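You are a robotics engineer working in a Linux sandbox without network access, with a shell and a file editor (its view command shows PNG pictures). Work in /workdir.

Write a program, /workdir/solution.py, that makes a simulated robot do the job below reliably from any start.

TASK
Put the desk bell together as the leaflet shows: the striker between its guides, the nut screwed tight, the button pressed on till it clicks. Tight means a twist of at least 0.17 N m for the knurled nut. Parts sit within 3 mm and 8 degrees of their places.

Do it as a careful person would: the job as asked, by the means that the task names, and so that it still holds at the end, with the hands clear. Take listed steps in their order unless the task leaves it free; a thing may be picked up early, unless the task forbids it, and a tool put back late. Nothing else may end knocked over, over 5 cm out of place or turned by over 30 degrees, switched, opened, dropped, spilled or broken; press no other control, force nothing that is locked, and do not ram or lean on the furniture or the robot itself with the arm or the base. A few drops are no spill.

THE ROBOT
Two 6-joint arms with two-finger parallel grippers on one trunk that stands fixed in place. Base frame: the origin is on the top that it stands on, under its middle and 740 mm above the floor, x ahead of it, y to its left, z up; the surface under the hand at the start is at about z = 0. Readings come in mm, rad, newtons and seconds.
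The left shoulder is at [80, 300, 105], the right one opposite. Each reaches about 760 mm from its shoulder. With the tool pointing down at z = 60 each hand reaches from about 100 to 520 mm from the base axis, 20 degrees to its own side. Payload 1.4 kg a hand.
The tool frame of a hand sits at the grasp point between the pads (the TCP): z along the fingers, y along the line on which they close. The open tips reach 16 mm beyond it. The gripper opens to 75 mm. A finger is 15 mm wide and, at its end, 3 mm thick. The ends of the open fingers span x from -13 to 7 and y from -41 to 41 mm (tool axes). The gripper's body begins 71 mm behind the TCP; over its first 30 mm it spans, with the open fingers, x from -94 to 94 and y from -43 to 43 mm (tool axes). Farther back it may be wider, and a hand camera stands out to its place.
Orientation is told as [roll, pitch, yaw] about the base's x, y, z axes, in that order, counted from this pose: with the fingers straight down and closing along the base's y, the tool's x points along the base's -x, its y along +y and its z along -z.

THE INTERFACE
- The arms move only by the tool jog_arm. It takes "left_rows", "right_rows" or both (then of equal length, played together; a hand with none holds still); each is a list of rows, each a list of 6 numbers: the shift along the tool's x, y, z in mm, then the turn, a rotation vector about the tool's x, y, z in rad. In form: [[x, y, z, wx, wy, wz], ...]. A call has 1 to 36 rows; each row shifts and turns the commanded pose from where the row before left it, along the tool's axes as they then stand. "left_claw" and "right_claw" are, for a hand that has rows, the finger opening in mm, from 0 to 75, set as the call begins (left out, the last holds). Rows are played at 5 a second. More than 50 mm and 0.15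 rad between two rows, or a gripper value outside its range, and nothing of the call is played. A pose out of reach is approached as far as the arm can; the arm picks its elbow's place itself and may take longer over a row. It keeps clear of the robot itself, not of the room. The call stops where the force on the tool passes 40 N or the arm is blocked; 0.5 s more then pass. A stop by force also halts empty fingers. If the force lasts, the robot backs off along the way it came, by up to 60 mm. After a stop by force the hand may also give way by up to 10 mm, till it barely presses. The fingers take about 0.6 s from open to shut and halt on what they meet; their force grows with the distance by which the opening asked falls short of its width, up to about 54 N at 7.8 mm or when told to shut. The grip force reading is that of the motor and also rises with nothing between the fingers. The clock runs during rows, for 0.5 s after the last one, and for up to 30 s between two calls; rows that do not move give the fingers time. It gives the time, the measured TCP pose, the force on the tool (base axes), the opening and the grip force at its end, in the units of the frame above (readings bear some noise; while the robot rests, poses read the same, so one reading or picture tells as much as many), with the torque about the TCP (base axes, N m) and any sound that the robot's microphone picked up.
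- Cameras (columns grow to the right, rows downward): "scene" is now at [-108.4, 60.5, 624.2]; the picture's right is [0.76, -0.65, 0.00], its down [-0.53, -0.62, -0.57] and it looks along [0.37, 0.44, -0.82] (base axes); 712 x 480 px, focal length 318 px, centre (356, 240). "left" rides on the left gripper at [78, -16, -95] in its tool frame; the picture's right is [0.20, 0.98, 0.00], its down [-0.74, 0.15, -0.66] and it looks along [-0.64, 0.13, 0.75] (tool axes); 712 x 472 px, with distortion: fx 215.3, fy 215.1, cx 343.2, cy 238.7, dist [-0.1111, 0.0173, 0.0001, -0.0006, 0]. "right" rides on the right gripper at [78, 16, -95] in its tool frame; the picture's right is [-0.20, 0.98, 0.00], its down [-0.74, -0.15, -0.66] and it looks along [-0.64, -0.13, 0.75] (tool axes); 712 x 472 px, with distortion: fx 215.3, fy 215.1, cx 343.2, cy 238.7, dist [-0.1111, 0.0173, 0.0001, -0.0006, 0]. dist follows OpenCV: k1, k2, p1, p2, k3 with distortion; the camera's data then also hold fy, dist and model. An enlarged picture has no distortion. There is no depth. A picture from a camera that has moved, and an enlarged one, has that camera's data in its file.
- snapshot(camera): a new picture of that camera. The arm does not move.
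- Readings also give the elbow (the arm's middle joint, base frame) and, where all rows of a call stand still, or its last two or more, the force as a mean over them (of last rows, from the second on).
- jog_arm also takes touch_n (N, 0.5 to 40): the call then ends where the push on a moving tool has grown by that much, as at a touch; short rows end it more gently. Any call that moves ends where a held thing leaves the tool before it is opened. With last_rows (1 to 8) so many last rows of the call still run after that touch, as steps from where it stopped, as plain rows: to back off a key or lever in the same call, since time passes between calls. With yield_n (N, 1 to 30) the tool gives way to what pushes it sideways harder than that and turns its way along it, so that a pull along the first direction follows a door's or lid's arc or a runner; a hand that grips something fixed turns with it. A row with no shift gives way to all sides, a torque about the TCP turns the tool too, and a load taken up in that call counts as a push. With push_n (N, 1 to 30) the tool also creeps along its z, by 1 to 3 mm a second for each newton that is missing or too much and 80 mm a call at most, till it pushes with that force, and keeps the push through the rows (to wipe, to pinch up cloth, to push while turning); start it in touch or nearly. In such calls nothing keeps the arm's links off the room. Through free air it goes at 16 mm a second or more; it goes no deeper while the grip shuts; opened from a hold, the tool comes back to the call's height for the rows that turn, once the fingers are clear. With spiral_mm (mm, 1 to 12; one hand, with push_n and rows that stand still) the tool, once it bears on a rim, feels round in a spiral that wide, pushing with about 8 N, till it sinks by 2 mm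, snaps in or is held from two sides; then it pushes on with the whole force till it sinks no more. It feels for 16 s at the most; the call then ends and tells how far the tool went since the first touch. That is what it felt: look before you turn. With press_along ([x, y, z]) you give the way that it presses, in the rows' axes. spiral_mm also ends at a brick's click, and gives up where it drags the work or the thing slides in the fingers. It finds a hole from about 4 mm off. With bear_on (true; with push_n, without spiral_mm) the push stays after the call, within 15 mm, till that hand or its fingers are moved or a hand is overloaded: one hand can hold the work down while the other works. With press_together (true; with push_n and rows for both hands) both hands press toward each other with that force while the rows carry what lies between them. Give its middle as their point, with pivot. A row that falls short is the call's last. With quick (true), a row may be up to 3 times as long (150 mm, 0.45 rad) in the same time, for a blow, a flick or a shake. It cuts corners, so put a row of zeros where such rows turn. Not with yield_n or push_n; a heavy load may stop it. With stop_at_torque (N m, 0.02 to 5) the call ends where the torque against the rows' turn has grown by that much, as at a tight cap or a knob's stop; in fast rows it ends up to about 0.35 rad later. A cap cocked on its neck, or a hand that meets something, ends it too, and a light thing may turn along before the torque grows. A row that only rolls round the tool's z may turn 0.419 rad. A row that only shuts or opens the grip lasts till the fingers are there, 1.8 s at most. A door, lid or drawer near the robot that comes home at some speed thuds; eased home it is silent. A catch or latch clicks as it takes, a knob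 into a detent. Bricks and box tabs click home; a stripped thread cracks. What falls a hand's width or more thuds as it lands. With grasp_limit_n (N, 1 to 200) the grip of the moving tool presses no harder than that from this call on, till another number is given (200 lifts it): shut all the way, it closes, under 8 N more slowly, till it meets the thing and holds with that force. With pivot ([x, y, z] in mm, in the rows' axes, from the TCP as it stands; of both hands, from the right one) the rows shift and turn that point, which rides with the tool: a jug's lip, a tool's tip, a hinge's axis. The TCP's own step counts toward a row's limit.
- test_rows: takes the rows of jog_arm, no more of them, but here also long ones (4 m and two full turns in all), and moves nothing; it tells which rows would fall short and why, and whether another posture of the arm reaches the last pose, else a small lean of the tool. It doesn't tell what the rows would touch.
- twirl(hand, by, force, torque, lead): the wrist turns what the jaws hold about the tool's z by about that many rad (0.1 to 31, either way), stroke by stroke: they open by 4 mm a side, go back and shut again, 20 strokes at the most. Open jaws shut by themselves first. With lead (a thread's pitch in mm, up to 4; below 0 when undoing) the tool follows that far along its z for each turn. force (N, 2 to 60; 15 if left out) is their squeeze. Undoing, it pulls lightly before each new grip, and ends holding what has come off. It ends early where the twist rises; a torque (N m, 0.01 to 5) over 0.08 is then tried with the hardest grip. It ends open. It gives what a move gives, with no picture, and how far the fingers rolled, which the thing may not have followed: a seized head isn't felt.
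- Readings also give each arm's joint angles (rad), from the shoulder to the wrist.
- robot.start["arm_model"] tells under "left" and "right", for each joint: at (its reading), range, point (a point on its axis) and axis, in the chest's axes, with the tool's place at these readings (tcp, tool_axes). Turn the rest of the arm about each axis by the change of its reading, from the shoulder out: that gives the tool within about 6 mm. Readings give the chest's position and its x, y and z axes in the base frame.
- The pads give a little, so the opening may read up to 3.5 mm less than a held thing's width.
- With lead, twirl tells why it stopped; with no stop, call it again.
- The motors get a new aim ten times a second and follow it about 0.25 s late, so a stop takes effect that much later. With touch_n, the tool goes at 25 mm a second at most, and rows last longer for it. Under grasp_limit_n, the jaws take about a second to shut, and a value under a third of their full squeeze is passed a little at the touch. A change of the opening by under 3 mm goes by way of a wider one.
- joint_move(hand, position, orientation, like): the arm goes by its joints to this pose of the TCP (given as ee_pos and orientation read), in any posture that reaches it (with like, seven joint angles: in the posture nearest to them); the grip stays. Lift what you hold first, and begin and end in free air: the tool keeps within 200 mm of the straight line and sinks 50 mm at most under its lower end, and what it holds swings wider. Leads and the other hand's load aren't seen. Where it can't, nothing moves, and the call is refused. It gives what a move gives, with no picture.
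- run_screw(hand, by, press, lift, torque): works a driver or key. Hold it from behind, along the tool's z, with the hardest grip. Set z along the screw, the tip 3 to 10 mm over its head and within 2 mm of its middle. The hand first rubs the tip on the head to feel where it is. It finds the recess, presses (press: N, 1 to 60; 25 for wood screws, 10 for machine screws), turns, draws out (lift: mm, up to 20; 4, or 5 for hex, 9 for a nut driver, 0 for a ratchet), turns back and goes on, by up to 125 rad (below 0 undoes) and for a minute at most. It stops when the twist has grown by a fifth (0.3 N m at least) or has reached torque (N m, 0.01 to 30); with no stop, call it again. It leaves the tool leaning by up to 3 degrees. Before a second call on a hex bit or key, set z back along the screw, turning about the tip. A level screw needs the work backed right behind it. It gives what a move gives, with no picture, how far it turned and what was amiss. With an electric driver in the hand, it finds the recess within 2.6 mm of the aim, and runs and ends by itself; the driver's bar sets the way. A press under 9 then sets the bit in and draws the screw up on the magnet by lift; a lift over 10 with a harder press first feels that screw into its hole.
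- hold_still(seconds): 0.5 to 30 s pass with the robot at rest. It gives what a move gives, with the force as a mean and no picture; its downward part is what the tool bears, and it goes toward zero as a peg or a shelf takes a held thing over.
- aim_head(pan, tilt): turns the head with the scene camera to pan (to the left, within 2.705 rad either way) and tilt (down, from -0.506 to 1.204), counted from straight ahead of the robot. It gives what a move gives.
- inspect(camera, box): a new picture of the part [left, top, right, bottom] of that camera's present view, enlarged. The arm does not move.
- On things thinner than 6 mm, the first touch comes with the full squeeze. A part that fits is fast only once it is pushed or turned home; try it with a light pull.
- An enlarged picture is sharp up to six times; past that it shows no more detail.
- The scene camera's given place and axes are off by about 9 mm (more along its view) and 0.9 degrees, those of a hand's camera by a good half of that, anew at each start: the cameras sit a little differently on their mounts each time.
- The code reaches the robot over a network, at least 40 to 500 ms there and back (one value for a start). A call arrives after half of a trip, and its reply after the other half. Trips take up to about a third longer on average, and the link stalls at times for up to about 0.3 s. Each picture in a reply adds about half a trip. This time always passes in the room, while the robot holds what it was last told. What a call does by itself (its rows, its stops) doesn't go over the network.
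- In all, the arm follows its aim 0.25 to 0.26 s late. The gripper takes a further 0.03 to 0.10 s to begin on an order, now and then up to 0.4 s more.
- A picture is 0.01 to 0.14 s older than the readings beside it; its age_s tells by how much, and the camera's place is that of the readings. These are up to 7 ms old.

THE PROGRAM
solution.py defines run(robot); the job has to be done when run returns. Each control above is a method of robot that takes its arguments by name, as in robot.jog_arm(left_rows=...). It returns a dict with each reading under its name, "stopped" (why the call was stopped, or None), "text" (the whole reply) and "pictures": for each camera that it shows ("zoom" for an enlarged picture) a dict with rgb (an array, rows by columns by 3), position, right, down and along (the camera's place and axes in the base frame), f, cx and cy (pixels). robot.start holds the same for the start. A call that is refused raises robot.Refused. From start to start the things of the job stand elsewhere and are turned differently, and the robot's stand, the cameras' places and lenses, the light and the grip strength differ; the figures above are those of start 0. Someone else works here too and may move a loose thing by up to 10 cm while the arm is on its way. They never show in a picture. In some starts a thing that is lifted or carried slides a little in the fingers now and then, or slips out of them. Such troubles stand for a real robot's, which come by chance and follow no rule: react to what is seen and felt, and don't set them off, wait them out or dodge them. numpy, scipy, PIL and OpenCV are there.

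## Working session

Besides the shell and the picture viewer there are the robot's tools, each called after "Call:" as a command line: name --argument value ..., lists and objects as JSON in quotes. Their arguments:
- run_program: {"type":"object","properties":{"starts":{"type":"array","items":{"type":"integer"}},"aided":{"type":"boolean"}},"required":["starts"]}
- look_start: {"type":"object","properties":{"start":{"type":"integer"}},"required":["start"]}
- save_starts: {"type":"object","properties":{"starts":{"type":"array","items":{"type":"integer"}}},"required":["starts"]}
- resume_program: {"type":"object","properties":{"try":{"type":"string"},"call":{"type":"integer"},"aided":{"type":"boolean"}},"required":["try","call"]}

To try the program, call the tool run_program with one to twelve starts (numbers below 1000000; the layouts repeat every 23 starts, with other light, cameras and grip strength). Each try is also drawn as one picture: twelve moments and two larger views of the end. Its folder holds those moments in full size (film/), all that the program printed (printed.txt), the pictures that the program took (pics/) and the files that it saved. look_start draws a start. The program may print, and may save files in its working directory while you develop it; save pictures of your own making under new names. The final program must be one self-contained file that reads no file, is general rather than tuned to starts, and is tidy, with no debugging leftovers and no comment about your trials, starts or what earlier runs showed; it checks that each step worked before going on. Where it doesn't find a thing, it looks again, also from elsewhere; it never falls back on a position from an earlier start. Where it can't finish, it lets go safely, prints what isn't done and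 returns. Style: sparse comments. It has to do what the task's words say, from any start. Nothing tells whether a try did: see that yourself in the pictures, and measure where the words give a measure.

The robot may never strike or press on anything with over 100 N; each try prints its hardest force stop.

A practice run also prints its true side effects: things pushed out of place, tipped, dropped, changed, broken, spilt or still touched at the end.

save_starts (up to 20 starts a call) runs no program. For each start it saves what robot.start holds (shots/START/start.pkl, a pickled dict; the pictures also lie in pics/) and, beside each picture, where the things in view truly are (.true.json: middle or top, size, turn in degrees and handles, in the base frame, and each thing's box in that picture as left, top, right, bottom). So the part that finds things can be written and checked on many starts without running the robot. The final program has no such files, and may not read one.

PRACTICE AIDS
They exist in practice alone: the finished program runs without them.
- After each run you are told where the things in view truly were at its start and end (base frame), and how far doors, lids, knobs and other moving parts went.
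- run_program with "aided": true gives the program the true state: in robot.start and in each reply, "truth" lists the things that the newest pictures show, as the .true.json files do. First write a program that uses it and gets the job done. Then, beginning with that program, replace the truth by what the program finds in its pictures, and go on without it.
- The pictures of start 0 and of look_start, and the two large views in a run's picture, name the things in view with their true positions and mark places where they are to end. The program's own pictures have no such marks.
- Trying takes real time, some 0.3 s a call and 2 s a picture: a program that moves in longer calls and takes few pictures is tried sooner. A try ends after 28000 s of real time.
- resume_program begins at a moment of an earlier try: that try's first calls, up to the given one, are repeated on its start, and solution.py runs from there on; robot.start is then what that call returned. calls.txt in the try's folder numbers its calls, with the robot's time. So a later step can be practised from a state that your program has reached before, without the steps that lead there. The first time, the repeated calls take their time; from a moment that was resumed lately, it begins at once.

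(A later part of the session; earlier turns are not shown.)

```bash
cd /workdir && cat src/a_kin.py src/c_parts.py src/e_plan.py
```

```text
import itertools
import re

import cv2
import numpy as np
from scipy.spatial.transform import Rotation as Rot

PI = np.pi
UP = np.array([0.0, 0.0, 1.0])
DOWN = np.diag([-1.0, 1.0, -1.0])


class Failed(Exception):
    """The job can't be finished."""


    """A step has to be begun anew."""


def rot(v):
    return cv2.Rodrigues(np.asarray(v, float).reshape(3, 1))[0]


def rotvec(R):
    return Rot.from_matrix(R).as_rotvec()


def pose(R, p):
    T = np.eye(4)
    T[:3, :3], T[:3, 3] = R, p
    return T


def inv(T):
    return pose(T[:3, :3].T, -T[:3, :3].T @ T[:3, 3])


def apply(T, P):
    return np.asarray(P, float) @ T[:3, :3].T + T[:3, 3]


def unit(v):
    return np.asarray(v, float) / np.linalg.norm(v)


def shifted(T, d):
    return pose(T[:3, :3], T[:3, 3] + d)


def upright(p=(0, 0, 0), yaw=0.0):
    return pose(rot(UP * yaw), p)


def turned(T, turn, point):
    """The pose turned about a point; both are given in the frame that it stands in."""
    R = rot(turn)
    return pose(R, point - R @ point) @ T


def yaw_of(T):
    return np.arctan2(T[1, 0], T[0, 0])


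def lean_of(T):
    return np.arccos(np.clip(T[2, 2], -1, 1))


def wrap(a):
    return (a + PI) % (2 * PI) - PI


def read_pose(r):
    return pose(Rot.from_euler('xyz', r['left_orientation']).as_matrix() @ DOWN, r['left_ee_pos'])


def camera_pose(pic):
    return pose(Rot.from_matrix(np.c_[pic['right'], pic['down'], pic['along']]).as_matrix(), pic['position'])


class Chain:
    """The left arm's six joints, from the model that the robot gives."""

    def __init__(self, start):
        m, live = start['arm_model']['left'], [0, 1, 3, 4, 5, 6]
        C, c = np.array(start['chest axes'], float).T, np.array(start['chest position'], float)
        self.q0 = np.array(m['at'])[live]
        self.lo, self.hi = np.array(m['range'])[live].T
        self.axes = np.array([unit(C @ m['axis'][j]) for j in live])
        self.points = np.array([C @ m['point'][j] + c for j in live])
        self.T0 = pose(Rot.from_matrix(C @ np.array(m['tool_axes']).T).as_matrix(), C @ m['tcp'] + c)
        T, _, p = self.frames(np.array([0, 0, 1, 1, 1, 0]) * PI / 2)
        wrist = np.array([p[5, 0], p[5, 1], p[4, 2]])
        self.base, self.level, self.wrist = p[0, :2], T[:3, :3], apply(inv(T), wrist)
        flat = [x[0] - p[0, 0] + 1j * x[2] for x in (p[1], p[2], p[3], wrist)]
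        self.shoulder, (self.upper, self.fore, self.neck) = flat[0], np.diff(flat)

    def frames(self, q):
        R, p = np.eye(3), np.zeros(3)
        axes, points = [], []
        for a, o, d in zip(self.axes, self.points, q - self.q0):
            axes.append(R @ a)
            points.append(R @ o + p)
            S = rot(a * d)
            R, p = R @ S, p + R @ (o - S @ o)
        return pose(R, p) @ self.T0, np.array(axes), np.array(points)

    def fk(self, q):
        return self.frames(q)[0]

    def jacobian(self, q, X):
        _, axes, points = self.frames(q)
        return np.vstack([np.cross(axes, X - points).T, axes.T])

    def weight(self, q):
        """Rough torque of gravity on each joint, N m."""
        T, axes, p = self.frames(q)
        centres = np.array([(p[1] + p[2]) / 2, (p[2] + p[3]) / 2, p[4], p[5], apply(T, [-35, 0, -110])])
        mass = np.array([1.4, 1.0, 0.45, 0.4, 0.8]) * (np.arange(1, 6) >= np.arange(6)[:, None])
        moment = mass @ centres - mass.sum(1)[:, None] * p
        return 0.00981 * (moment[:, 0] * axes[:, 1] - moment[:, 1] * axes[:, 0])

    def rough(self, T):
        """Joint angles for a tool pose, elbow up; None where the arm is too short."""
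        w = apply(T, self.wrist)
        d = w[:2] - self.base
        az = np.arctan2(d[1], d[0])
        E = rot(-az * UP) @ T[:3, :3] @ self.level.T
        pitch, roll = np.arctan2(E[0, 2], E[2, 2]), np.arcsin(np.clip(-E[1, 2], -1, 1))
        v = np.hypot(*d) + 1j * w[2] - self.neck * np.exp(-1j * pitch) - self.shoulder
        a, b = abs(self.upper), abs(self.fore)
        c = (a * a + abs(v) ** 2 - b * b) / (2 * a * abs(v))
        if abs(c) >= 0.995:
            return None
        upper = a * np.exp(1j * (np.angle(v) + np.arccos(c)))
        q2, q23 = np.angle(self.upper / upper), np.angle(self.fore / (v - upper))
        return np.array([-az, q2, q23 - q2 + PI / 2, pitch - q23 + PI / 2, roll + PI / 2, np.arctan2(E[1, 0], E[1, 1])])

    def solve(self, T, q=None):
        q = self.rough(T) if q is None else q
        if q is None:
            raise Again('a pose is out of reach')
        for _ in range(3):
            A = self.fk(q)
            gap = np.r_[T[:3, 3] - A[:3, 3], rotvec(T[:3, :3] @ A[:3, :3].T)]
            q = q + np.linalg.lstsq(self.jacobian(q, A[:3, 3]), gap, rcond=1e-5)[0]
        return q

    def polar(self, p):
        d = p[:2] - self.base
        return np.hypot(*d), np.arctan2(d[1], d[0])

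    def outward(self, p):
        return unit(np.r_[p[:2] - self.base, 0])


# Shapes in mm, each standing on z = 0 with its axis along z.

def tube(radius, height, bore, lift=0.0):
    return Lathe([(bore + 0.85, 0, 0), (radius, 0, 0), (radius, height, 1), (bore + 0.85, height, 1),
                  (bore, height - 0.85, 1), (bore, 0.85, 0)], UP * lift)


def fingers(width, margin=0.4):
    def holds(X):
        x, y, up = X[..., 0], abs(X[..., 1]) - width / 2, 15.7 - X[..., 2]
        return np.min([up, y - 0.1, np.maximum(2.7 + 0.178 * up, 0.415 * up - 3.8) - y, 6.7 - x, 0.8 * x + 4.4 + 0.62 * up], 0) > -margin

    corners = [(-29.4, 0.1, -15), (-5.5, 0.1, 15.6), (6.1, 0.1, 15.74), (6.7, 2.76, 15.8), (6.7, 7.72, -12), (6.7, 18.53, -38)]
    return [Wire([[(x, s * (width / 2 + y), z) for x, y, z in corners] for s in (-1, 1)], holds, step=0.7)]


class Part:
    """tips: height of the fingertips when it is gripped; entry: height of the place that first meets the bell;
    seat: its height on the bell; rest: its height where it waits."""

    def __init__(self, name, solids, radius, height, tips=0.0, squeeze=20, entry=0.0, seat=0.0, rest=0.0):
        self.name, self.solids, self.radius, self.height = name, solids, radius, height
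        self.tips, self.squeeze, self.entry, self.seat, self.rest = tips, squeeze, entry, seat, rest
        self.middle, self.showing = UP * height * 0.7, solids


POST_TOP = 55.0
HAMMER = np.array([17.75, 0, 0])
TIP = np.array([0, 0, 15.8])

GUIDES = Wire([rectangle(12.9, 23.1, s * 6.36, s * 8.93, 18.2) for s in (-1, 1)])
FOOT = Part('foot', [Lathe([(0, 0, 0), (42, 0, 0), (42, 6.2, 1), (36, 11.2, 0), (26, 12.5, 0), (0, 12.5, 0)], step=1.2),
                     Lathe([(0, 12.5, 0), (4.9, 12.5, 0), (4.9, 42.4, 1), (4.9, 53.6, 0), (3.9, 55, 1), (3.35, 55, 1),
                            (2.44, 53.8, 1), (2.44, 20, 0), (0, 20, 0)])], 42, POST_TOP)
STRIKER = Part('striker', [tube(8.95, 4, 5.3), Lathe([(0, 0, 0), (5.5, 0, 0), (5.5, 13.2, 0), (4, 15.1, 1), (0, 15.1, 0)], HAMMER)],
               8.95, 15, tips=0.0, seat=13)
SPACER = Part('spacer', [tube(8.44, 22, 5.32)], 8.44, 22, tips=13.5, seat=17)
WASHER = Part('washer', [Lathe([(5.37, 0, 0), (10.96, 0, 0), (10.96, 4.05, 1), (5.37, 4.05, 1)])], 11, 4, tips=-2.0, squeeze=12, seat=39, rest=14)
GONG = Part('gong', [Lathe([(27.5, 0, 0), (29, 0, 0), (29, 7, 0), (28.9, 9, 0), (28.6, 11, 0), (28, 13, 0), (27.2, 15, 0), (26.1, 17, 0),
                           (24.7, 19, 0), (23.45, 20.5, 0), (22, 22, 0), (20.3, 23.35, 0), (18.3, 24.6, 0), (15.5, 25.9, 0),
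                           (12.5, 26.8, 0), (9, 27.45, 0), (5.35, 27.8, 1), (5.35, 26.5, 0)], step=0.9)],
            29, 28, tips=0.0, entry=26.3, seat=17)
NUT = Part('nut', [tube(12.43, 9.6, 5.13)], 12.5, 10, tips=1.5, seat=45)
STEM = [(1.95, 40, 0), (4.5, 40, 0), (4.5, 49.1, 1), (2, 49.1, 0), (2, 54.2, 0), (1.15, 55, 1), (0, 55, 0)]
PLUNGER = Part('plunger', [Lathe([(0, 0, 0), (1.1, 0, 0), (1.95, 1, 0)] + STEM, step=0.4)], 4.5, 55, tips=42, seat=20, rest=8)
BUTTON = Part('button', [Lathe([(0, 0, 0), (8, 0, 0), (8, 9.9, 1), (5, 12, 0), (0, 12, 0)])], 8, 12, tips=2.0, squeeze=40, seat=69)
ORDER = [STRIKER, SPACER, WASHER, GONG, NUT, PLUNGER, BUTTON]
STRIKER.middle = np.array([6.0, 0, 4])
PLUNGER.showing = [Lathe([(0, 19, 0), (1.95, 19, 0)] + STEM, step=0.4)]
SOCKET = Lathe([(0, 0, 0), (6.5, 0, 0), (6.5, 18, 1), (3.2, 18, 1), (3.2, 10, 0), (0, 10, 0)])


def has_colour(part, light, warm, red, ground):
    if part in (WASHER, PLUNGER):
        return red > 0.4 if part is WASHER else ground > 0.4 and red < 0.3
    if part in (STRIKER, NUT):
        return warm > 0.4 and red < 0.4 and ground < 0.45
    low, high = {FOOT: (-3, -0.4), BUTTON: (-3, -0.85), GONG: (-0.75, 0.3), SPACER: (-0.7, 0.3)}[part]
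    return low < light < high and abs(warm) < 0.2 and ground < 0.45


def leaflet():
    turn = np.arange(13) * PI / 6
    runs = [rectangle(-210, 210, 0, 306, 0)] + [[(-201, s, 0), (201, s, 0)] for s in (96.5, 185.5, 273.5)]
    runs += [[(x, s, 0), (x, 273.5, 0)] for x, s in ((-100.5, 96.5), (0, 8.5), (100.5, 96.5))]
    runs += [np.c_[100 + 35 * np.cos(turn), 46.5 + 35 * np.sin(turn), 0 * turn]]
    runs = [apply(pose(rot([PI / 3, 0, 0]), LEAFLET_EDGE), run) for run in runs]
    return Wire([runs[0], runs[-1]], step=16), Wire(runs[1:-1], step=8)


LEAFLET_EDGE = np.array([0, -96.5, 0])
LEAFLET = leaflet()


PAD = np.array([(6.4, 15.8), (-5.5, 15.6), (-29.4, -15), (6.7, -15)])
HULL = np.array([(x, y, z) for x in (-94, -60, -25, 10) for y in (-45, 0, 45) for z in (-71, -101, -140)]
                + [(x, y, z) for x in (45, 72, 98) for y in (-38, 6) for z in (-74, -120)], float)
TILTS = (0, 0.12, 0.25, 0.38, 0.5, 0.62, 0.72, -0.15, -0.3, -0.42, -0.55, -0.7)


def in_hand(tilt, tips):
    """The pose, in the tool's frame, of an upright thing with the lowest fingertip that high on it.
    Its x points to the camera's side, to which the hand leans by tilt."""
    up, out = np.array([-np.sin(tilt), 0, -np.cos(tilt)]), np.array([np.cos(tilt), 0, -np.sin(tilt)])
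    h, o = PAD @ up[::2], PAD @ out[::2]
    h, low = h - h.min() - 3, h.min()
    cuts = [o[i] + (o[i - 1] - o[i]) * h[i] / (h[i] - h[i - 1]) for i in range(4) if h[i] * h[i - 1] < 0]
    return pose(np.c_[out, np.cross(up, out), up], out * np.mean(cuts) + up * (low - tips))


class Grip:
    """A way to hold a part: its pose in the tool's frame, its width there, and whether it can go on the bell so."""

    def __init__(self, part, tilt, turn=0.0, hammer=False, roll=0.0):
        self.part, self.tilt, self.width = part, tilt, 2 * (5.5 if hammer else part.radius)
        self.opening = min(75, self.width + 16)
        tips = max(7.2 if hammer else part.tips, abs(roll) * self.opening / 2 - part.rest)
        self.point = HAMMER * hammer + UP * (tips + 3)
        self.pose = in_hand(tilt, tips) @ turned(upright(yaw=turn) @ upright(-HAMMER * hammer), [roll, 0, 0], UP * (tips + 3))
        self.level = Grip(part, tilt, turn, hammer) if roll else self
        self.thin = part is STRIKER and not hammer
        self.cost = 3 * abs(tilt) + 0.5 * abs(np.sin(turn)) + 0.3 * hammer + 15 * abs(roll)
        self.fits = -18 * np.cos(turn) - 36 * max(tilt, 0) > 13.2 if hammer else True


def grips(part):
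    """All ways to hold a part, the best first."""
    ways = list(itertools.product(TILTS, (0, -0.2, 0.2) if part in (STRIKER, SPACER, NUT, BUTTON) else (0,)))
    if part is STRIKER:
        found = [Grip(part, t, a) for t in TILTS for a in (0, -0.2, 0.2, -0.4, 0.4) if t < 0.4 or abs(a) < 0.3]
        found += [Grip(part, t, PI + a, True, roll) for t, roll in ways for a in np.arange(-10, 10) * 0.31]
    else:
        found = [Grip(part, t, roll=roll) for t, roll in ways]
    return sorted(found, key=lambda grip: grip.cost)


def to_segment(P, a, b):
    s = np.clip((P - a) @ (b - a) / ((b - a) @ (b - a)), 0, 1)
    return np.linalg.norm(P - a - np.outer(s, b - a), axis=1)


def drawn_in(links):
    return np.r_[links[0], -0.3, 1.75, 1.4, PI / 2, links[5]]


class Room:
    """What stands where, and the ways for the hand between it."""

    def __init__(self, arm):
        self.arm, self.chain = arm, arm.chain
        self.places, self.leaflet, self.margin = {}, None, 4

    def to_leaflet(self, P):
        if self.leaflet is None:
            return np.full(len(P), 1e3)
        x, y, z = apply(inv(self.leaflet), P).T
        return np.max([abs(x) - 210, z * 0.5 - y * 0.866 - 84, y - 97, z - 265], 0)

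    def gap(self, links, opening, skip=(), load=()):
        """The least room, in mm, round the hand and what it carries."""
        T, _, joints = self.chain.frames(links)
        tips = [(x, s * (opening / 2 + y), z) for s in (-1, 1) for x, y, z in
                ((6, 2, 16), (-6, 2, 16), (7, 6, -5), (-22, 6, -5), (7, 14, -30), (-20, 14, -30), (-42, 8, -30), (7, 18, -52), (-58, 10, -52))]
        hull = apply(T, HULL)
        P = np.r_[hull, apply(T, [*tips, *load])]
        base = np.r_[self.chain.base, 0]
        gaps = [hull[:, 2] - 8, self.to_leaflet(P) - 15, self.to_leaflet(joints[2:]) - 60,
                to_segment(np.r_[P, joints[3:]], np.zeros(3), np.array([-165.0, 0, 600])) - 55,
                to_segment(P, base, base + 100 * UP) - 34, to_segment(P, joints[1], joints[2]) - 22,
                (abs(P - base) - [36, 100, 6]).max(1)]
        for part, W in self.places.items():
            if part not in skip:
                d = np.linalg.norm(P[:, :2] - W[:2, 3], axis=1)
                for radius, top in {FOOT: ((42, 13), (29, 45), (12, 78)), STRIKER: ((24, 15),)}.get(part, ((part.radius, part.height),)):
                    gaps.append(np.maximum(d - radius, P[:, 2] - W[2, 3] - top) - 5)
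        return min(g.min() for g in gaps)

    def stances(self, W, grip, rise, turning, side=0.0):
        """Tool poses for a grip on a thing at W from which it can rise that far, as (cost, pose), the best first."""
        found, back = [], inv(grip.pose)
        for a in np.arange(-16, 16) * PI / 16 if turning else [0]:
            T = W @ upright(yaw=a) @ back
            links = self.chain.rough(T)
            slack = self.arm.slack(links)
            if slack > 0:
                slack = min(slack, self.arm.slack(self.chain.rough(shifted(T, rise * UP))))
            if slack > 0:
                found.append((0.4 * abs(abs(links[5]) - side) + 8 * max(0.12 - slack, 0) + 1.5 * max(0.75 - links[2], 0), T))
        return sorted(found, key=lambda c: c[0])

    def stance(self, W, grip, rise, turning, side=0.0, skip=()):
        best = None
        for cost, T in self.stances(W, grip, rise, turning, side):
            if best and cost > best[0]:
                break
            gap = min(self.gap(self.chain.rough(shifted(T, z * UP)), grip.opening, skip) for z in (0, rise))
            cost += 0.05 * max(20 - gap, 0)
            if gap > 0 and (not best or cost < best[0]) and self.allows([shifted(T, z * UP) for z in (rise, rise / 2, -1, rise / 2, rise)]):
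                best = cost, T
        return best

    def lead_in(self, links):
        return [drawn_in(q) for q in np.linspace(self.arm.links, links, 5)]

    def allows(self, poses):
        """Whether the robot would take these tool poses, even a little nearer to its base."""
        path = [self.chain.rough(shifted(T, -self.margin * self.chain.outward(T[:3, 3]))) for T in poses]
        return all(q is not None for q in path) and not self.arm.barred(self.arm.aims(path)[0], self.lead_in(path[0]))

    def raised(self, T, rise, out=0):
        """True joint angles for the pose lifted, leaning outward as far as the arm needs."""
        away, tip = self.chain.outward(T[:3, 3]), apply(T, TIP)
        shift = rise * UP + away * out * (self.chain.polar(tip)[0] < 220)
        for lean in np.arange(0, 1.0, 0.08):
            links = self.chain.rough(shifted(turned(T, np.cross(away, UP) * lean, tip), shift))
            if self.arm.slack(links) > -0.02:
                return links

    def way(self, B, load):
        """A path from here to the tool pose B: up, across and down."""
        arm = self.arm
        A, a, b = arm.tool, arm.links, self.chain.solve(B)
        low = [apply(T, [TIP, *load])[:, 2].min() for T in (A, B)]
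        ends = min(self.gap(q, arm.width, load=load) for q in (a, b))
        best = None
        for height, out, inward in itertools.product((80, 110, 150, 200), (0, 45), (0, 1)):
            high = [self.raised(T, height - z, out) if z < height - 3 else q for T, z, q in zip((A, B), low, (a, b))]
            if any(q is None for q in high):
                continue
            if inward:
                high = [high[0], drawn_in(high[0]), drawn_in(high[1]), high[1]]
            across = np.concatenate([np.linspace(p, q, 2 + int(abs(q - p).max() / 0.07)) for p, q in zip(high, high[1:])])
            dip = min(apply(self.chain.fk(q), [TIP, *load])[:, 2].min() for q in across)
            legs = [(a + high[0]) / 2, (b + high[-1]) / 2]
            gap = min(min(self.gap(q, arm.width, load=load) for q in across), dip - 66,
                      min(self.gap(q, arm.width, load=load) for q in legs) + 6)
            if best and gap <= best[0]:
                continue
            path = [q for p, r in zip([a] + high, high + [b]) if abs(r - p).max() > 0.003 for q in arm.swing(p, r)] or [b]
            aims = arm.aims(path)[0]
            barred = arm.barred([aims[i] for i in np.unique(np.linspace(0, len(aims) - 1, 36).astype(int))])
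            gap -= 4 * len(barred)
            if not best or gap > best[0]:
                best = gap, path
                if gap >= np.clip(ends, 0, 6) and not barred:
                    break
        if not best or best[0] < min(ends, 0) - 8:
            raise Again('no clear way for the arm')
        return best[1]
```

```bash
cd /workdir && cat src/f_eye.py src/g_scout.py src/z_dev.py src/t9.py src/t10.py mk.sh summ.py
```

```text
def corners(part, margin):
    x1 = 24 if part is STRIKER else part.radius
    ring = np.array([(np.cos(a), np.sin(a), 0) for a in np.arange(8) * PI / 4]) * (x1 + margin)
    return np.r_[ring, ring * (0.5 if part is FOOT else 1) + UP * (part.height + margin / 2)]


class Eye:
    """Close looks with the hand's camera: at a part where it stands, at the bell, at what the hand holds."""

    def __init__(self, robot):
        self.robot, self.arm = robot, Arm(robot)
        self.body, self.chain, self.room = self.arm.body, self.arm.chain, Room(self.arm)
        self.places, self.built = self.room.places, {}
        self.unsure, self.bias, self.taken = set(), np.zeros(3), {}
        self.gauged, self.tight, self.done = False, False, []
        self.grip, self.looks, self.clear = None, 0, 0.0
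        self.yaws, self.votes = np.arange(360) * PI / 180, np.zeros(360)

    @property
    def held(self):
        return self.grip and self.grip.part

    @property
    def hold(self):
        return self.grip.pose

    def load(self):
        """Points round what the hand holds, in the tool's frame."""
        return apply(self.hold, np.r_[corners(self.held, 0), [np.zeros(3)]]) if self.held else np.zeros((0, 3))

    def spread(self, opening):
        if not self.held and abs(opening - self.arm.width) > 1.5:
            self.arm.grip(opening, 2)

    def travel(self, T):
        if self.arm.adrift:
            self.arm.rest()
        if not self.arm.follow(self.room.way(T, self.load())) and np.linalg.norm((self.arm.tool - T)[:3, 3]) > 8:
            raise Again('the arm was stopped on its way')

    def in_the_way(self):
        tool = inv(self.body.mount)
        return [(fingers(self.arm.width), tool)] + ([(self.held.solids, tool @ self.hold)] if self.held else [])

    def stack(self, without=None):
        """The bell so far; its loose parts lie off its axis and give no edges."""
        solids = list(FOOT.solids)
        for part, height in self.built.items():
            if part is not without:
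                solids += [tube(NUT.radius, 9.6, 5.13, height)] if part is NUT else [Screen(s, height) for s in part.solids]
        return solids

    def on_bell(self, height, yaw=0.0):
        return self.places[FOOT] @ upright(UP * height, yaw)

    def gauge_fingers(self):
        T = inv(self.body.mount)
        view = self.arm.picture(apply(T, [(x, y, z) for x, z in ((0, 28), (15, -40), (-35, -15)) for y in (-60, 60)]))
        solids = fingers(self.arm.width, -0.15)
        T, share = view.find(solids, at_depths(T, TIP, np.arange(0.9, 1.1, 0.015)), 12, lean=0.006, spin=0.006, reaches=(10, 6, 4, 3, 2, 2))
        self.note('fingers', view, [(solids, T)], share, (inv(T) @ inv(self.body.seat))[:3, 3])
        if share > 0.45:
            self.body.seat = inv(T)
        return share > 0.45

    def frame(self, part, doubt):
        points = corners(part, doubt + 4)
        if part is FOOT and PLUNGER in self.built:
            points = np.r_[points, corners(BUTTON, doubt + 4) + UP * BUTTON.seat]
        points = apply(inv(self.arm.camera) @ self.places[part], points)
        if self.held:
            points = np.r_[points, apply(inv(self.body.mount) @ self.hold, corners(self.held, 4))]
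        return self.arm.picture(points)

    def sight(self, part, doubt=3.0, view=None):
        """Looks for a part within doubt mm of where it should be, and corrects its place and the arm's model."""
        view, arm, body = view or self.frame(part, doubt), self.arm, self.body
        W, hiding, first = self.places[part], self.in_the_way(), not body.sightings
        T = inv(arm.camera) @ W
        spread = 0.01 + 0.6 * doubt / np.linalg.norm(T[:3, 3]) + 0.08 * first
        scales = 1 + 0.022 * np.arange(-round(spread / 0.022), round(spread / 0.022) + 1)
        turns = (0,) if part is not STRIKER or doubt < 5 else (-0.2, -0.1, 0, 0.1, 0.2)
        guesses = [G for a in turns for G in at_depths(T @ upright(yaw=a), part.middle, scales)]
        solids = self.stack() if part is FOOT else part.showing
        lean = 0.1 if first else 0.02 if part in (FOOT, PLUNGER) else 0.004
        T, share = view.find(solids, guesses, doubt, hiding, lean=lean, spin=0.1 if part is STRIKER else 1e-3,
                             reaches=(12, 8, 5, 3, 2, 2) if first else (6, 4, 3, 2, 2))
        point = POST_TOP * UP if part is FOOT else part.middle * UP
        seen = apply(T, point)
        ok = share > 0.4
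        if ok:
            facts = arm.q, arm.aim, seen, point[2], 0.003 if part is FOOT else 0.008, T[:3, 2] if part is FOOT else None
            ok = body.thing is part and body.learn(*facts)
            if not ok:
                body.expect(part, np.r_[apply(arm.camera, seen)[:2], W[2, 3] if part is not FOOT else 0], 50, 0.2)
                ok = body.learn(*facts)
        if ok:
            self.places[part] = upright(body.x[27:], yaw_of(arm.camera @ T) if part is STRIKER else yaw_of(W))
            if part in self.unsure:
                self.correct(part, (self.places[part] - W)[:3, 3] * [1, 1, 0])
            if part is FOOT and not self.built:
                self.vote(view, T, np.linalg.norm((self.places[part] - W)[:2, 3]) > 8)
        else:
            body.thing = None
        self.note(part.name, view, [(solids + ([GUIDES] if part is FOOT else []), T @ upright(yaw=yaw_of(self.places[part]) - yaw_of(arm.camera @ T)), hiding)], share, ok,
                  self.places[part][:3, 3], np.degrees(yaw_of(self.places[part])), 'moved', (self.places[part] - W)[:3, 3], 'sur', getattr(body, 'surprise', 0),
                  'scale', np.linalg.norm(apply(inv(arm.camera), self.places[part][:3, 3] + point)) / np.linalg.norm(seen))
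        return ok

    def correct(self, part, shift):
        """What was seen only from afar is off in the same way as this part was."""
        self.unsure.remove(part)
        self.bias += shift
        for other in self.unsure & set(self.places):
            self.places[other] = shifted(self.places[other], shift)
        if self.room.leaflet is not None:
            self.room.leaflet = shifted(self.room.leaflet, shift)

    def vote(self, view, T, anew):
        """Adds this picture's evidence for the guides' direction."""
        T = T @ upright(yaw=-yaw_of(self.arm.camera @ T))
        votes = view.score(GUIDES.P, GUIDES.D, np.array([T @ upright(yaw=a) for a in self.yaws]), 1)
        self.votes = self.votes * (not anew) + votes - np.median(votes)
        k = self.votes.argmax()
        a, b, c = self.votes[[k - 1, k, (k + 1) % 360]]
        self.places[FOOT] = upright(self.places[FOOT][:3, 3], self.yaws[k] + 0.5 * (a - c) / (a - 2 * b + c) * PI / 180)

    def vantage(self, p, height, yaw, lean):
        """A tool pose with the fingertips that high from which the camera sees the point well, or None."""
        R = (upright(yaw=self.chain.polar(p)[1] + PI + yaw) @ inv(in_hand(lean, 0)))[:3, :3]
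        T = pose(R, np.r_[p[:2], height] - R @ TIP - 0.3 * (height - 50) * unit(R[:, 0] * [1, 1, 0]))
        for out in (0, 25, 50):
            links = self.room.raised(T, 0, out)
            if links is not None and self.room.gap(links, self.arm.width) > 15 and self.room.allows([self.chain.fk(links)] * 2):
                return self.chain.fk(links)

    def between_pads(self, hold):
        """The nearest pose that the shut pads leave to a part."""
        point, axis = apply(hold, self.grip.point), hold[:3, 2]
        return shifted(turned(hold, np.cross(axis, unit(axis * [1, 0, 1])), point), [0, -point[1], 0])

    def look_in_hand(self, view=None, wide=False):
        """Corrects the held part's pose in the hand; a wide look allows for its having slid and swung."""
        part, tool, point = self.held, inv(self.body.mount), self.grip.point
        own, doubt = view is None, 14 if wide else 2.5
        view = view or self.arm.picture(apply(tool @ self.hold, corners(part, doubt + 4)))
        hiding, holds = self.in_the_way()[:1], [self.hold, self.between_pads(self.hold)]
        if FOOT in self.places:
            hiding.append((self.stack(), inv(self.arm.camera) @ self.places[FOOT]))
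        guesses = [G for H in holds for G in at_depths(tool @ H, point, (0.98, 1, 1.02))]
        if wide:
            guesses += [tool @ shifted(turned(holds[1], [0, a, 0], apply(holds[1], point)), [x, 0, z])
                        for a in np.arange(-4, 5) * 0.13 for x in (-5, 0, 5) for z in (-10, -5, 0, 5, 10)]
        T, share = view.find(part.solids, guesses, 2.5 + wide, hiding, 3 + 5 * wide, lean=0.02 + 0.06 * wide,
                             spin=0.05 if part is STRIKER else 1e-3)
        D = inv(tool @ self.hold) @ T
        was, now = apply(tool @ self.hold, point), apply(T, point)
        scale = np.linalg.norm(was) / np.linalg.norm(now)
        self.note('held ' + part.name + ' wide' * wide, view, [(part.solids, T, hiding)], share, 'd', apply(D, point) - point, np.degrees(rotvec(D[:3, :3])), 'y', apply(self.body.mount @ T, point)[1], 'scale', scale)
        slid = np.linalg.norm(now * scale - was) > 0.8 or np.linalg.norm(rotvec(D[:3, :3])) > 0.035
        if not wide and (share < max(0.45, 0.78 * self.clear) or slid and not own):
            return self.look_in_hand(wide=own)
        if share < 0.35:
            return False
        self.looks, self.clear = 1 if slid else min(self.looks + 1, 3), max(self.clear, share)
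        self.grip.pose = self.body.mount @ at_depths(T, point, [scale ** (self.looks / (self.looks + 1)) if not wide else 1])[0]
        return True

    def look_on_bell(self, part, view, heights):
        """How high a part sits on the post and how it is turned against the guides; None where it isn't seen there."""
        F = inv(self.arm.camera) @ self.places[FOOT]
        hiding = self.in_the_way() + [(self.stack(part), F)]
        T, share = view.find(part.solids, [F @ upright(UP * z) for z in heights], 1.5, hiding, lean=0.02, spin=0.05 if part is STRIKER else 1e-3)
        eye, mark = inv(F)[:3, 3], part.middle * UP if part is not STRIKER else 4 * UP
        ray = apply(inv(F) @ T, mark) - eye
        nearest = eye - ray * (eye[:2] @ ray[:2]) / (ray[:2] @ ray[:2])
        self.note('on bell ' + part.name, view, [(part.solids, T, hiding)], share, nearest - mark, (inv(F) @ T)[:3, 3], np.degrees(rotvec((inv(F) @ T)[:3, :3])))
        if share > 0.35 and np.linalg.norm(nearest[:2]) < 2:
            return nearest[2] - mark[2], yaw_of(inv(F) @ T)


def grounded(C, T, point, height):
    """The upright pose of a thing seen at T from the camera at C, put where its point is that high."""
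    eye, W = C[:3, 3], upright(yaw=yaw_of(C @ T))
    ray = apply(C @ T, point) - eye
    return shifted(W, eye + ray * (height - eye[2]) / ray[2] - apply(W, point))


class Scout(Eye):
    """Finds things on the table: with the head's camera first, then with the hand's."""

    def station(self, azimuth, radius, yaw=0.0):
        """A tool pose high over the table, leaning outward."""
        out = np.array([np.cos(azimuth), np.sin(azimuth), 0])
        return pose(rot(0.3 * np.cross(out, UP)) @ rot(UP * (azimuth + yaw)) @ DOWN, np.r_[self.chain.base, 200] + radius * out)

    def head_picture(self):
        self.arm.take(self.robot.aim_head(pan=0.55, tilt=0.95))
        return self.robot.snapshot(camera='scene')['pictures']['scene']

    def find_leaflet(self, picture):
        view, C = View(picture), camera_pose(picture)
        spots = np.array([(x, y, 0.0) for x in range(0, 900, 18) for y in range(-550, 900, 18) if 280 < np.hypot(x, y) < 950])
        poses, found = np.tile(np.eye(4), (len(spots), 1, 1)), []
        poses[:, :3, 3] = spots
        for turn in np.arange(-3.1, 0, 0.05):
            poses[:, :3, :3] = Rot.from_rotvec(np.outer(np.arctan2(spots[:, 1], spots[:, 0]) + turn, UP)).as_matrix()
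            seen = inv(C) @ poses
            scores = view.score(LEAFLET[0].P, LEAFLET[0].D, seen, 3)
            found += [(scores[i], seen[i]) for i in np.argsort(-scores)[:2]]
        T, share = view.find(LEAFLET, [T for _, T in sorted(found, key=lambda c: -c[0])[:16]], 0, lean=0.015, spin=0.05)
        self.note('leaflet', view, [(LEAFLET, T)], share, grounded(C, T, LEAFLET_EDGE, 0)[:2, 3])
        if share > 0.45:
            self.room.leaflet = shifted(grounded(C, T, LEAFLET_EDGE, 0), self.bias)

    def hidden(self, eye, p):
        return self.room.to_leaflet(np.linspace(eye, p, 60)).min() < 0

    def tiles(self, camera, lens, C, step, zoom, far):
        """Enlarged pictures of the table within the arm's reach, each with the points of a grid that it is taken for."""
        grid = np.array([(x, y, 0.0) for x in range(-130, 650, step) for y in range(-420, 460, step) if np.hypot(x, y) < 660])
        grid[:, :2] += self.chain.base
        X, size = apply(inv(C), grid), np.array(lens['rgb'].shape[1::-1])
        u, distance = through(lens, X), np.linalg.norm(X, axis=1)
        half = step / 2 + max(15, min(part.radius for part in self.missing()))
        box = np.array([(x, y, z) for x in (-half, half) for y in (-half, half) for z in (0, 55)])
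        keep = (distance < far) & (X[:, 2] > 0.5 * distance) & ((u > 0) & (u < size)).all(1)
        keep &= [not all(self.hidden(C[:3, 3], p + corner) for corner in box[::2]) for p in grid]
        grid, tile = grid[keep], (u[keep] * zoom / size).astype(int) @ [1, 100]
        for points in (grid[tile == k] for k in np.unique(tile)):
            yield self.arm.picture(apply(inv(C), (points[:, None] + box).reshape(-1, 3)), camera, lens), points

    def spot(self, part, view, C, points, span):
        """Places near these points where the picture shows the part's outline and colour, as (share, part, pose)."""
        solids = self.stack() if part is FOOT else [SOCKET] + part.showing if part is PLUNGER else part.solids
        back, level = inv(C), part.rest + part.middle[2]
        guesses = [back @ upright(p + UP * part.rest) for p in points]
        for T in view.seek(solids[:1] if part is STRIKER else solids, guesses, span, best=5, k=2, least=0.08):
            T = back @ grounded(C, T, part.middle, level)
            if part is STRIKER:
                yaws = np.arange(48) * PI / 24
                hammer = outline(solids[1:], inv(T)[:3, 3])
                scores = view.score(*hammer, np.array([T @ upright(rot(a * UP) @ HAMMER - HAMMER) for a in yaws]), 2)
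                T = T @ upright(yaw=yaws[scores.argmax()])
            T, share = view.refine(solids, T, lean=0.02, spin=0.1 if part is STRIKER else 1e-3, reaches=(4, 3, 2, 2))
            W, u = grounded(C, T, part.middle, level), view.draw(solids, T)[1]
            whole = len(u) > 0.9 * len(outline(solids, inv(T)[:3, 3])[0])
            size = np.linalg.norm((W - C)[:3, 3]) / np.linalg.norm(T[:3, 3])
            if share > 0.55 and whole and abs(size - 0.98) < 0.08 and has_colour(part, *view.colours(u)) and not self.hidden(C[:3, 3], W[:3, 3]):
                yield share, part, W

    def scan(self, camera, lens, C, step, zoom, far, bias):
        """Enters the missing parts that this camera sees."""
        found = []
        for view, points in self.tiles(camera, lens, C, step, zoom, far) if self.missing() else ():
            found += [match for part in self.missing() for match in self.spot(part, view, C, points, 0.7 * step)]
        for share, part, W in sorted(found, key=lambda c: -c[0]):
            W = shifted(W, bias)
            if part not in self.places and all(np.linalg.norm((W - V)[:2, 3]) > other.radius + part.radius for other, V in self.places.items()):
                self.places[part] = W
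                self.unsure.add(part)
                self.note('found', None, None, camera, part.name, share, W[:3, 3], np.degrees(yaw_of(W)))

    def missing(self):
        return [part for part in [FOOT] + ORDER if part not in self.places and part not in self.built and part is not self.held]

    def search_with_head(self):
        if self.room.leaflet is None:
            self.find_leaflet(self.head_picture())
        for azimuth, radius in ((-self.arm.links[0], 230), (1.75, 230), (1.75, 340)):
            self.travel(self.station(azimuth, radius))
        picture = self.head_picture()
        self.find_leaflet(picture)
        self.scan('scene', picture, camera_pose(picture), 70, 7, 1200, self.bias)

    def search_with_hand(self, wanted):
        for azimuth, yaw in ((-0.2, 1.57), (0.6, 1.57), (-1.2, 1.57), (1.2, -1.57), (0.0, -1.57), (-0.7, 0.0), (0.4, 0.0)):
            if all(part in self.places for part in wanted):
                break
            T = self.station(azimuth, 200, yaw)
            self.spread(5)
            if self.room.gap(self.chain.solve(T), self.arm.width, load=self.load()) > 10 and self.room.allows([T]):
                self.travel(T)
                self.scan('left', self.arm.lens, self.arm.camera, 40, 4, 420, np.zeros(3))

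    def locate(self, part):
        if part not in self.places and self.body.sightings:
            self.scan('left', self.arm.lens, self.arm.camera, 40, 4, 330, np.zeros(3))
        if part not in self.places:
            self.search_with_head()
            self.search_with_hand([part])
        if part not in self.places:
            raise Failed(f'the {part.name} is not to be found')


import pickle, time, base64, zlib, traceback
np.set_printoptions(precision=2, suppress=True, linewidth=200)
COUNT, LOG = [0], []
class Counting:
    def __init__(self, robot, calls=0):
        self._r, self.calls, self.zooms, self.start, self.Refused = robot, calls, 0, robot.start, robot.Refused
    def __getattr__(self, name):
        f = getattr(self._r, name)
        def g(*a, **k):
            r = f(*a, **k)
            self.calls += 1
            if r.get('heard') or r.get('stopped'): print('%6.1f' % r.get('time', 0), 'SOUND/STOP', name, r.get('heard'), r.get('stopped'))
            if name == 'jog_arm' and 'out of reach' in r['text']: print('REACH', [l for l in r['text'].split('\n') if 'reach' in l])
            if name == 'inspect':
                r['pictures']['zoom']['n'] = self.zooms
                self.zooms += 1
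            return r
        return g
_init = View.__init__
def _vinit(self, pic):
    _init(self, pic); self.n = pic.get('n')
View.__init__ = _vinit
def _note(self, tag, view, items, *facts):
    if view is not None:
        COUNT[0] += 1
        im = (255 * np.clip(view.rgb / 255. * 1.3, 0, 1) ** 0.7).astype(np.uint8)
        for it in items:
            P, u, n = view.draw(it[0], it[1], it[2] if len(it) > 2 else ())
            for x in u: im[int(round(x[1])), int(round(x[0]))] = (0, 255, 0)
        cv2.imwrite('o%03d_%s.jpg' % (COUNT[0], tag.replace(' ', '_')), im[..., ::-1], [cv2.IMWRITE_JPEG_QUALITY, 88])
        LOG.append(dict(id=COUNT[0], tag=tag, n=view.n, T=items[0][1] if items else None, camera=self.arm.camera, mount=self.body.mount, width=self.arm.width, hold=self.grip and self.hold,
                        held=self.held and self.held.name, places={p.name: W for p, W in self.places.items()}, built=[p.name for p in self.built], q=self.arm.q, aim=self.arm.aim))
        pickle.dump(LOG, open('fits.pkl', 'wb'))
        tag = '[%d] %s' % (COUNT[0], tag)
    print('%6.1f' % self.arm.reply['time'], tag, *[('%.3f' % f if isinstance(f, float) else str(f).replace('\n', '')) for f in facts])
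Job.note = _note
BY = {p.name: p for p in [FOOT] + ORDER}
class _P(pickle.Pickler):
    def persistent_id(self, o):
        if isinstance(o, Part): return o.name
        if isinstance(o, Counting): return 'ROBOT'
        if isinstance(o, np.ndarray) and o.ndim == 3 and o.dtype == np.uint8: return str(o.shape)
class _U(pickle.Unpickler):
    def persistent_load(self, k):
        return self.robot if k == 'ROBOT' else BY[k] if k in BY else np.zeros(eval(k), np.uint8)
    def find_class(self, m, n):
        return globals()[n] if n in ('Job', 'Arm', 'Body', 'Chain', 'Room', 'Grip', 'Again') else super().find_class(m, n)
def _mark(job, name):
    import io, sys, types
    mod = sys.modules.get(Job.__module__)
    if mod is None or getattr(mod, 'Job', None) is not Job:
        mod = types.ModuleType('sol'); sys.modules['sol'] = mod
        for c in (Job, Arm, Body, Chain, Room, Grip, Again): c.__module__ = 'sol'; setattr(mod, c.__name__, c)
    f = io.BytesIO(); _P(f).dump((job.robot.calls, job))
    open('cp_%s.txt' % name, 'w').write(base64.b64encode(zlib.compress(f.getvalue())).decode())
    print('checkpoint', name, 'after call', job.robot.calls)
Job.mark = _mark
def restore(robot, text):
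    import io
    u = _U(io.BytesIO(zlib.decompress(base64.b64decode(text)))); u.robot = Counting(robot)
    u.robot.calls, job = u.load()
    job.arm.__dict__.setdefault('stick', np.zeros((3, 6)))
    return job
def run(robot):
    job = restore(robot, CP) if 'CP' in globals() else Job(Counting(robot))
    try:
        job.work()
        print('DONE')
    except (Failed, robot.Refused) as why:
        print('FAILED', why)
    except Exception:
        print('Error', traceback.format_exc())
    job.leave()
_follow = Arm.follow
def follow(self, path, free=True, **o):
    r = _follow(self, path, free, **o)
    if not r:
        print('PATH', np.array(path)[::3], 'q', self.q, 'tool', self.tool[:3, 3])
    return r
Arm.follow = follow
def run(robot):
    job = restore(robot, CP)
    print(job.arm.chain.lo, job.arm.chain.hi, job.body.x[:6])
    job.attempt(job.fit, BUTTON)
    job.attempt(job.fit, BUTTON)
cd /workdir/src; cat [a-h]_*.py z_dev.py > ../solution.py
if [ -n "$2" ]; then echo "CP = '$(cat ../runs/$2/cp_$3.txt)'" >> ../solution.py; grep "checkpoint $3" ../runs/$2/printed.txt; fi
cat $1 >> ../solution.py; python -c "import ast;ast.parse(open('../solution.py').read())"
import sys,glob,re
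for d in sorted(glob.glob(f'runs/{sys.argv[1]}*'),key=lambda d:(d.split('_')[0],int(d.split('start')[1]))):
    if len(sys.argv)>2 and d.split('start')[1] not in sys.argv[2:]: continue
    print('=====',d)
    for l in open(d+'/printed.txt'):
        l=l.rstrip()
        m=re.search(r'\] (?:held |on bell )?\w+ (?:wide )?(0\.\d+)',l)
        if (re.search(r'AGAIN|SOUND|FAILED|DONE|lost|Error|Traceback|sweep|False \[.*sur|wide|found left|not done',l) and 'snap None' not in l) or (m and float(m.group(1))<0.48): print(l[:150])
```

```bash
cd /workdir && grep -n -E "aside|centred|AGAIN|grip |seated|entered" runs/045_start8/printed.txt | cut -c1-200 | head -90
```

```text
22:  82.8 grip striker 0 17.900 False [-0.23  0.21  2.04  0.89  1.57 -0.28]
35: 111.4 aside [ 2.37 -1.06] gap 4.111 lean [ 0.03 -0.24]
36: 115.8 centred [-0.04  0.28]
39: 115.8 aside [0.12 0.12] gap 4.018 lean [-0.7  -0.27]
42: 118.2 entered [ 0.87  0.58 -4.82] [-1.2, 0.2, 0.2]
48: 123.5 seated [ 1.13  0.19 13.39] 13 [1.7, -1.2, 5.2]
53: 139.1 grip spacer 0 16.880 False [-0.45  0.48  1.6   1.05  1.57 -0.06]
66: 168.3 aside [ 1.66 -2.25] gap 4.647 lean [ 0.12 -0.08]
67: 186.5 centred [-0.01  0.27]
70: 186.5 aside [-0.53 -0.16] gap 5.171 lean [-0.44  0.24]
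71: 190.6 centred [-0.25  0.05]
74: 190.6 aside [-0.32  0.1 ] gap 5.065 lean [-0.33  0.23]
77: 193.1 entered [ 0.96  0.15 -5.65] [-0.3, 2.6, -0.3]
81: 196.2 seated [ 0.67  0.1  17.34] 17 [0.7, -3.9, 2.4]
86: 214.3 grip washer 0 22 False [0.06 0.18 2.03 0.94 1.57 0.06]
99: 237.9 aside [ 1.78 -0.73] gap 3.928 lean [-0.26 -0.  ]
100: 257.8 centred [-0.11 -0.07]
103: 257.8 aside [ 0.04 -0.09] gap 4.418 lean [-0.57  0.18]
106: 260.2 entered [ 0.45  0.37 -5.34] [-1.8, 1.0, 0.2]
109: 262.7 seated [-0.39  0.17 39.35] 39 [1.5, -3.4, 1.1]
114: 276.6 grip gong -0.150 58 False [ 0.28 -0.28  2.55  1.01  1.5   0.47]
129: 326.8 aside [8.06 4.86] gap 5.773 lean [-0.51 -0.35]
130: 348.8 centred [5.65 5.85]
133: 348.8 aside [5.25 4.12] gap 86.396 lean [-32.06 -12.96]
134: 357.0 centred [13.47 20.17]
137: 357.0 aside [12.79 18.56] gap 134.004 lean [-43.96 -13.4 ]
138: 357.0 centred [12.79 18.56]
141: 357.0 aside [12.68 18.31] gap 133.547 lean [-43.94 -13.47]
142: 357.0 centred [12.68 18.31]
145: 357.0 aside [12.63 18.2 ] gap 133.263 lean [-43.93 -13.51]
146: 357.0 centred [12.63 18.2 ]
149: 381.1 aside [7.76 5.78] gap 6.264 lean [-1.18 -0.08]
150: 402.6 centred [5.15 5.25]
153: 402.6 aside [5.5  4.66] gap 84.916 lean [-31.44 -11.82]
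154: 410.6 centred [12.86 20.02]
157: 410.6 aside [12.78 19.34] gap 130.488 lean [-43.41 -13.34]
158: 410.6 centred [12.78 19.34]
161: 410.6 aside [12.86 19.28] gap 130.562 lean [-43.46 -13.32]
162: 410.6 centred [12.86 19.28]
165: 410.6 aside [12.86 19.15] gap 130.485 lean [-43.45 -13.34]
166: 410.6 centred [12.86 19.15]
169: 433.9 aside [6.52 3.74] gap 3.718 lean [-0.62 -0.53]
170: 455.4 centred [5.6  7.06]
173: 455.4 aside [5.27 6.3 ] gap 84.339 lean [-32.59 -11.67]
174: 465.2 centred [10.78 32.7 ]
177: 465.2 aside [10.98 32.29] gap 148.030 lean [-46.84 -11.61]
178: 465.2 centred [10.98 32.29]
181: 465.2 aside [11.02 32.33] gap 148.013 lean [-46.85 -11.6 ]
182: 465.2 centred [11.02 32.33]
185: 465.2 aside [11.07 32.37] gap 148.037 lean [-46.86 -11.61]
186: 465.2 centred [11.07 32.37]
189: 489.7 aside [6.3  2.28] gap 3.890 lean [-0.48 -0.97]
190: 511.6 centred [4.51 5.69]
194: 511.6 AGAIN the foot is not where it was
197: 541.7 AGAIN the hand can not get over the foot
198: 541.7 AGAIN the hand can not get over the foot
199: 541.7 AGAIN the hand can not get over the foot
200: 541.7 AGAIN the hand can not get over the foot
201: 541.7 AGAIN the hand can not get over the foot
202: 541.7 AGAIN the hand can not get over the foot
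203: 541.7 AGAIN the hand can not get over the foot
```

```bash
cd /workdir && sed -n 112,136p runs/045_start8/printed.txt | cut -c1-220; ls runs/045_start8 | head -20; grep -n "" runs/045_start8/calls.txt | awk 'NR>=150 && NR<=200' | cut -c1-200
```

```text
checkpoint beforegong after call 186
 276.6 [70] gong 0.819 True [150.17 241.78   0.  ] -0.000 moved [-7.48 -2.35  0.  ] sur 0.000 scale 1.000
 276.6 grip gong -0.150 58 False [ 0.28 -0.28  2.55  1.01  1.5   0.47]
 297.5 [71] gong 0.652 True [151.01 241.04   0.01] -168.750 moved [ 0.84 -0.74  0.01] sur 3.421 scale 1.004
 299.7 [72] gong 0.688 True [153.72 239.99   0.  ] -168.750 moved [ 2.71 -1.04 -0.01] sur 0.107 scale 0.998
 301.9 [73] gong 0.623 True [153.56 240.05   0.03] -168.750 moved [-0.16  0.05  0.03] sur 0.515 scale 1.005
 301.9 miss [-3.73 -0.63 -1.04] -0.037
 306.0 [74] gong 0.706 True [153.11 239.91   0.02] -168.750 moved [-0.45 -0.14 -0.01] sur 8.821 scale 1.001
 306.0 miss [-1.35 -0.19 -1.07] -0.074
 306.0 before [ 1.4   0.07 -1.05]
 309.8 shut 56.700 20.200
 309.8 [75] held gong 0.841 d [0.74 0.58 0.17] [-0.28  0.55 -0.  ] y -0.060 scale 1.004
 312.3 [76] held gong 0.852 d [0.19 0.02 0.37] [-0.04  0.13 -0.  ] y -0.079 scale 1.003
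 322.3 [77] held gong 0.882 d [0.19 0.01 0.43] [0.09 0.09 0.  ] y -0.087 scale 1.004
 322.3 [78] foot 0.890 True [226.33 127.     0.13] 97.441 moved [-1.16  0.66  0.2 ] sur 7.149 scale 1.004
 326.8 [79] held gong 0.873 d [0.07 0.02 0.2 ] [ 0.02 -0.07 -0.  ] y -0.081 scale 1.002
 326.8 [80] foot 0.843 True [226.01 125.49   0.19] 97.441 moved [-0.32 -1.51  0.06] sur 22.510 scale 1.000
 326.8 aside [8.06 4.86] gap 5.773 lean [-0.51 -0.35]
 348.8 centred [5.65 5.85]
 348.8 [81] held gong 0.853 d [ 0.07 -0.01  0.05] [-0.02  0.1   0.  ] y -0.064 scale 1.001
 348.8 [82] foot 0.582 True [225.52 125.59   0.23] 97.441 moved [-0.49  0.1   0.04] sur 13.462 scale 1.006
 348.8 aside [5.25 4.12] gap 86.396 lean [-32.06 -12.96]
 357.0 centred [13.47 20.17]
 357.0 [83] held gong 0.850 d [-0.   -0.04 -0.04] [-0.16 -0.15 -0.  ] y -0.022 scale 1.000
 357.0 [84] foot 0.427 True [225.06 126.09   0.26] 97.441 moved [-0.46  0.5   0.03] sur 22.782 scale 1.009
calls.txt
cp_beforegong.txt
cp_beforespacer.txt
cp_beforestriker.txt
cp_beforewasher.txt
film
film.png
fits.pkl
o001_leaflet.jpg
o002_leaflet.jpg
o003_fingers.jpg
o004_foot.jpg
o005_foot.jpg
o006_foot.jpg
o007_foot.jpg
o008_foot.jpg
o009_foot.jpg
o010_foot.jpg
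o011_striker.jpg
o012_striker.jpg
150:150 217.8 s jog_arm
151:151 218.2 s inspect
152:152 220.1 s jog_arm
153:153 220.4 s inspect
154:154 222.3 s jog_arm
155:155 222.6 s inspect
156:156 226.2 s jog_arm
157:157 226.6 s inspect
158:158 228.6 s jog_arm
159:159 228.9 s inspect
160:160 229.6 s test_rows
161:161 230.0 s test_rows
162:162 230.4 s test_rows
163:163 234.4 s jog_arm
164:164 234.8 s inspect
165:165 236.8 s jog_arm
166:166 237.9 s jog_arm
167:167 238.3 s inspect
168:168 240.5 s jog_arm
169:169 242.3 s jog_arm
170:170 244.0 s jog_arm
171:171 245.7 s jog_arm
172:172 247.4 s jog_arm
173:173 249.1 s jog_arm
174:174 250.9 s jog_arm
175:175 252.7 s jog_arm
176:176 254.4 s jog_arm
177:177 256.1 s jog_arm
178:178 257.8 s jog_arm
179:179 258.1 s inspect
180:180 260.2 s jog_arm
181:181 260.6 s inspect
182:182 262.7 s jog_arm
183:183 263.1 s inspect
184:184 265.6 s jog_arm
185:185 267.1 s jog_arm
186:186 267.5 s inspect
187:187 269.6 s jog_arm
188:188 269.9 s test_rows
189:189 270.3 s test_rows
190:190 270.7 s test_rows
191:191 276.6 s jog_arm
192:192 277.1 s inspect
193:193 277.8 s test_rows
194:194 278.2 s test_rows
195:195 278.5 s test_rows
196:196 278.9 s test_rows
197:197 279.3 s test_rows
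198:198 279.8 s test_rows
199:199 280.1 s test_rows
200:200 280.5 s test_rows
```

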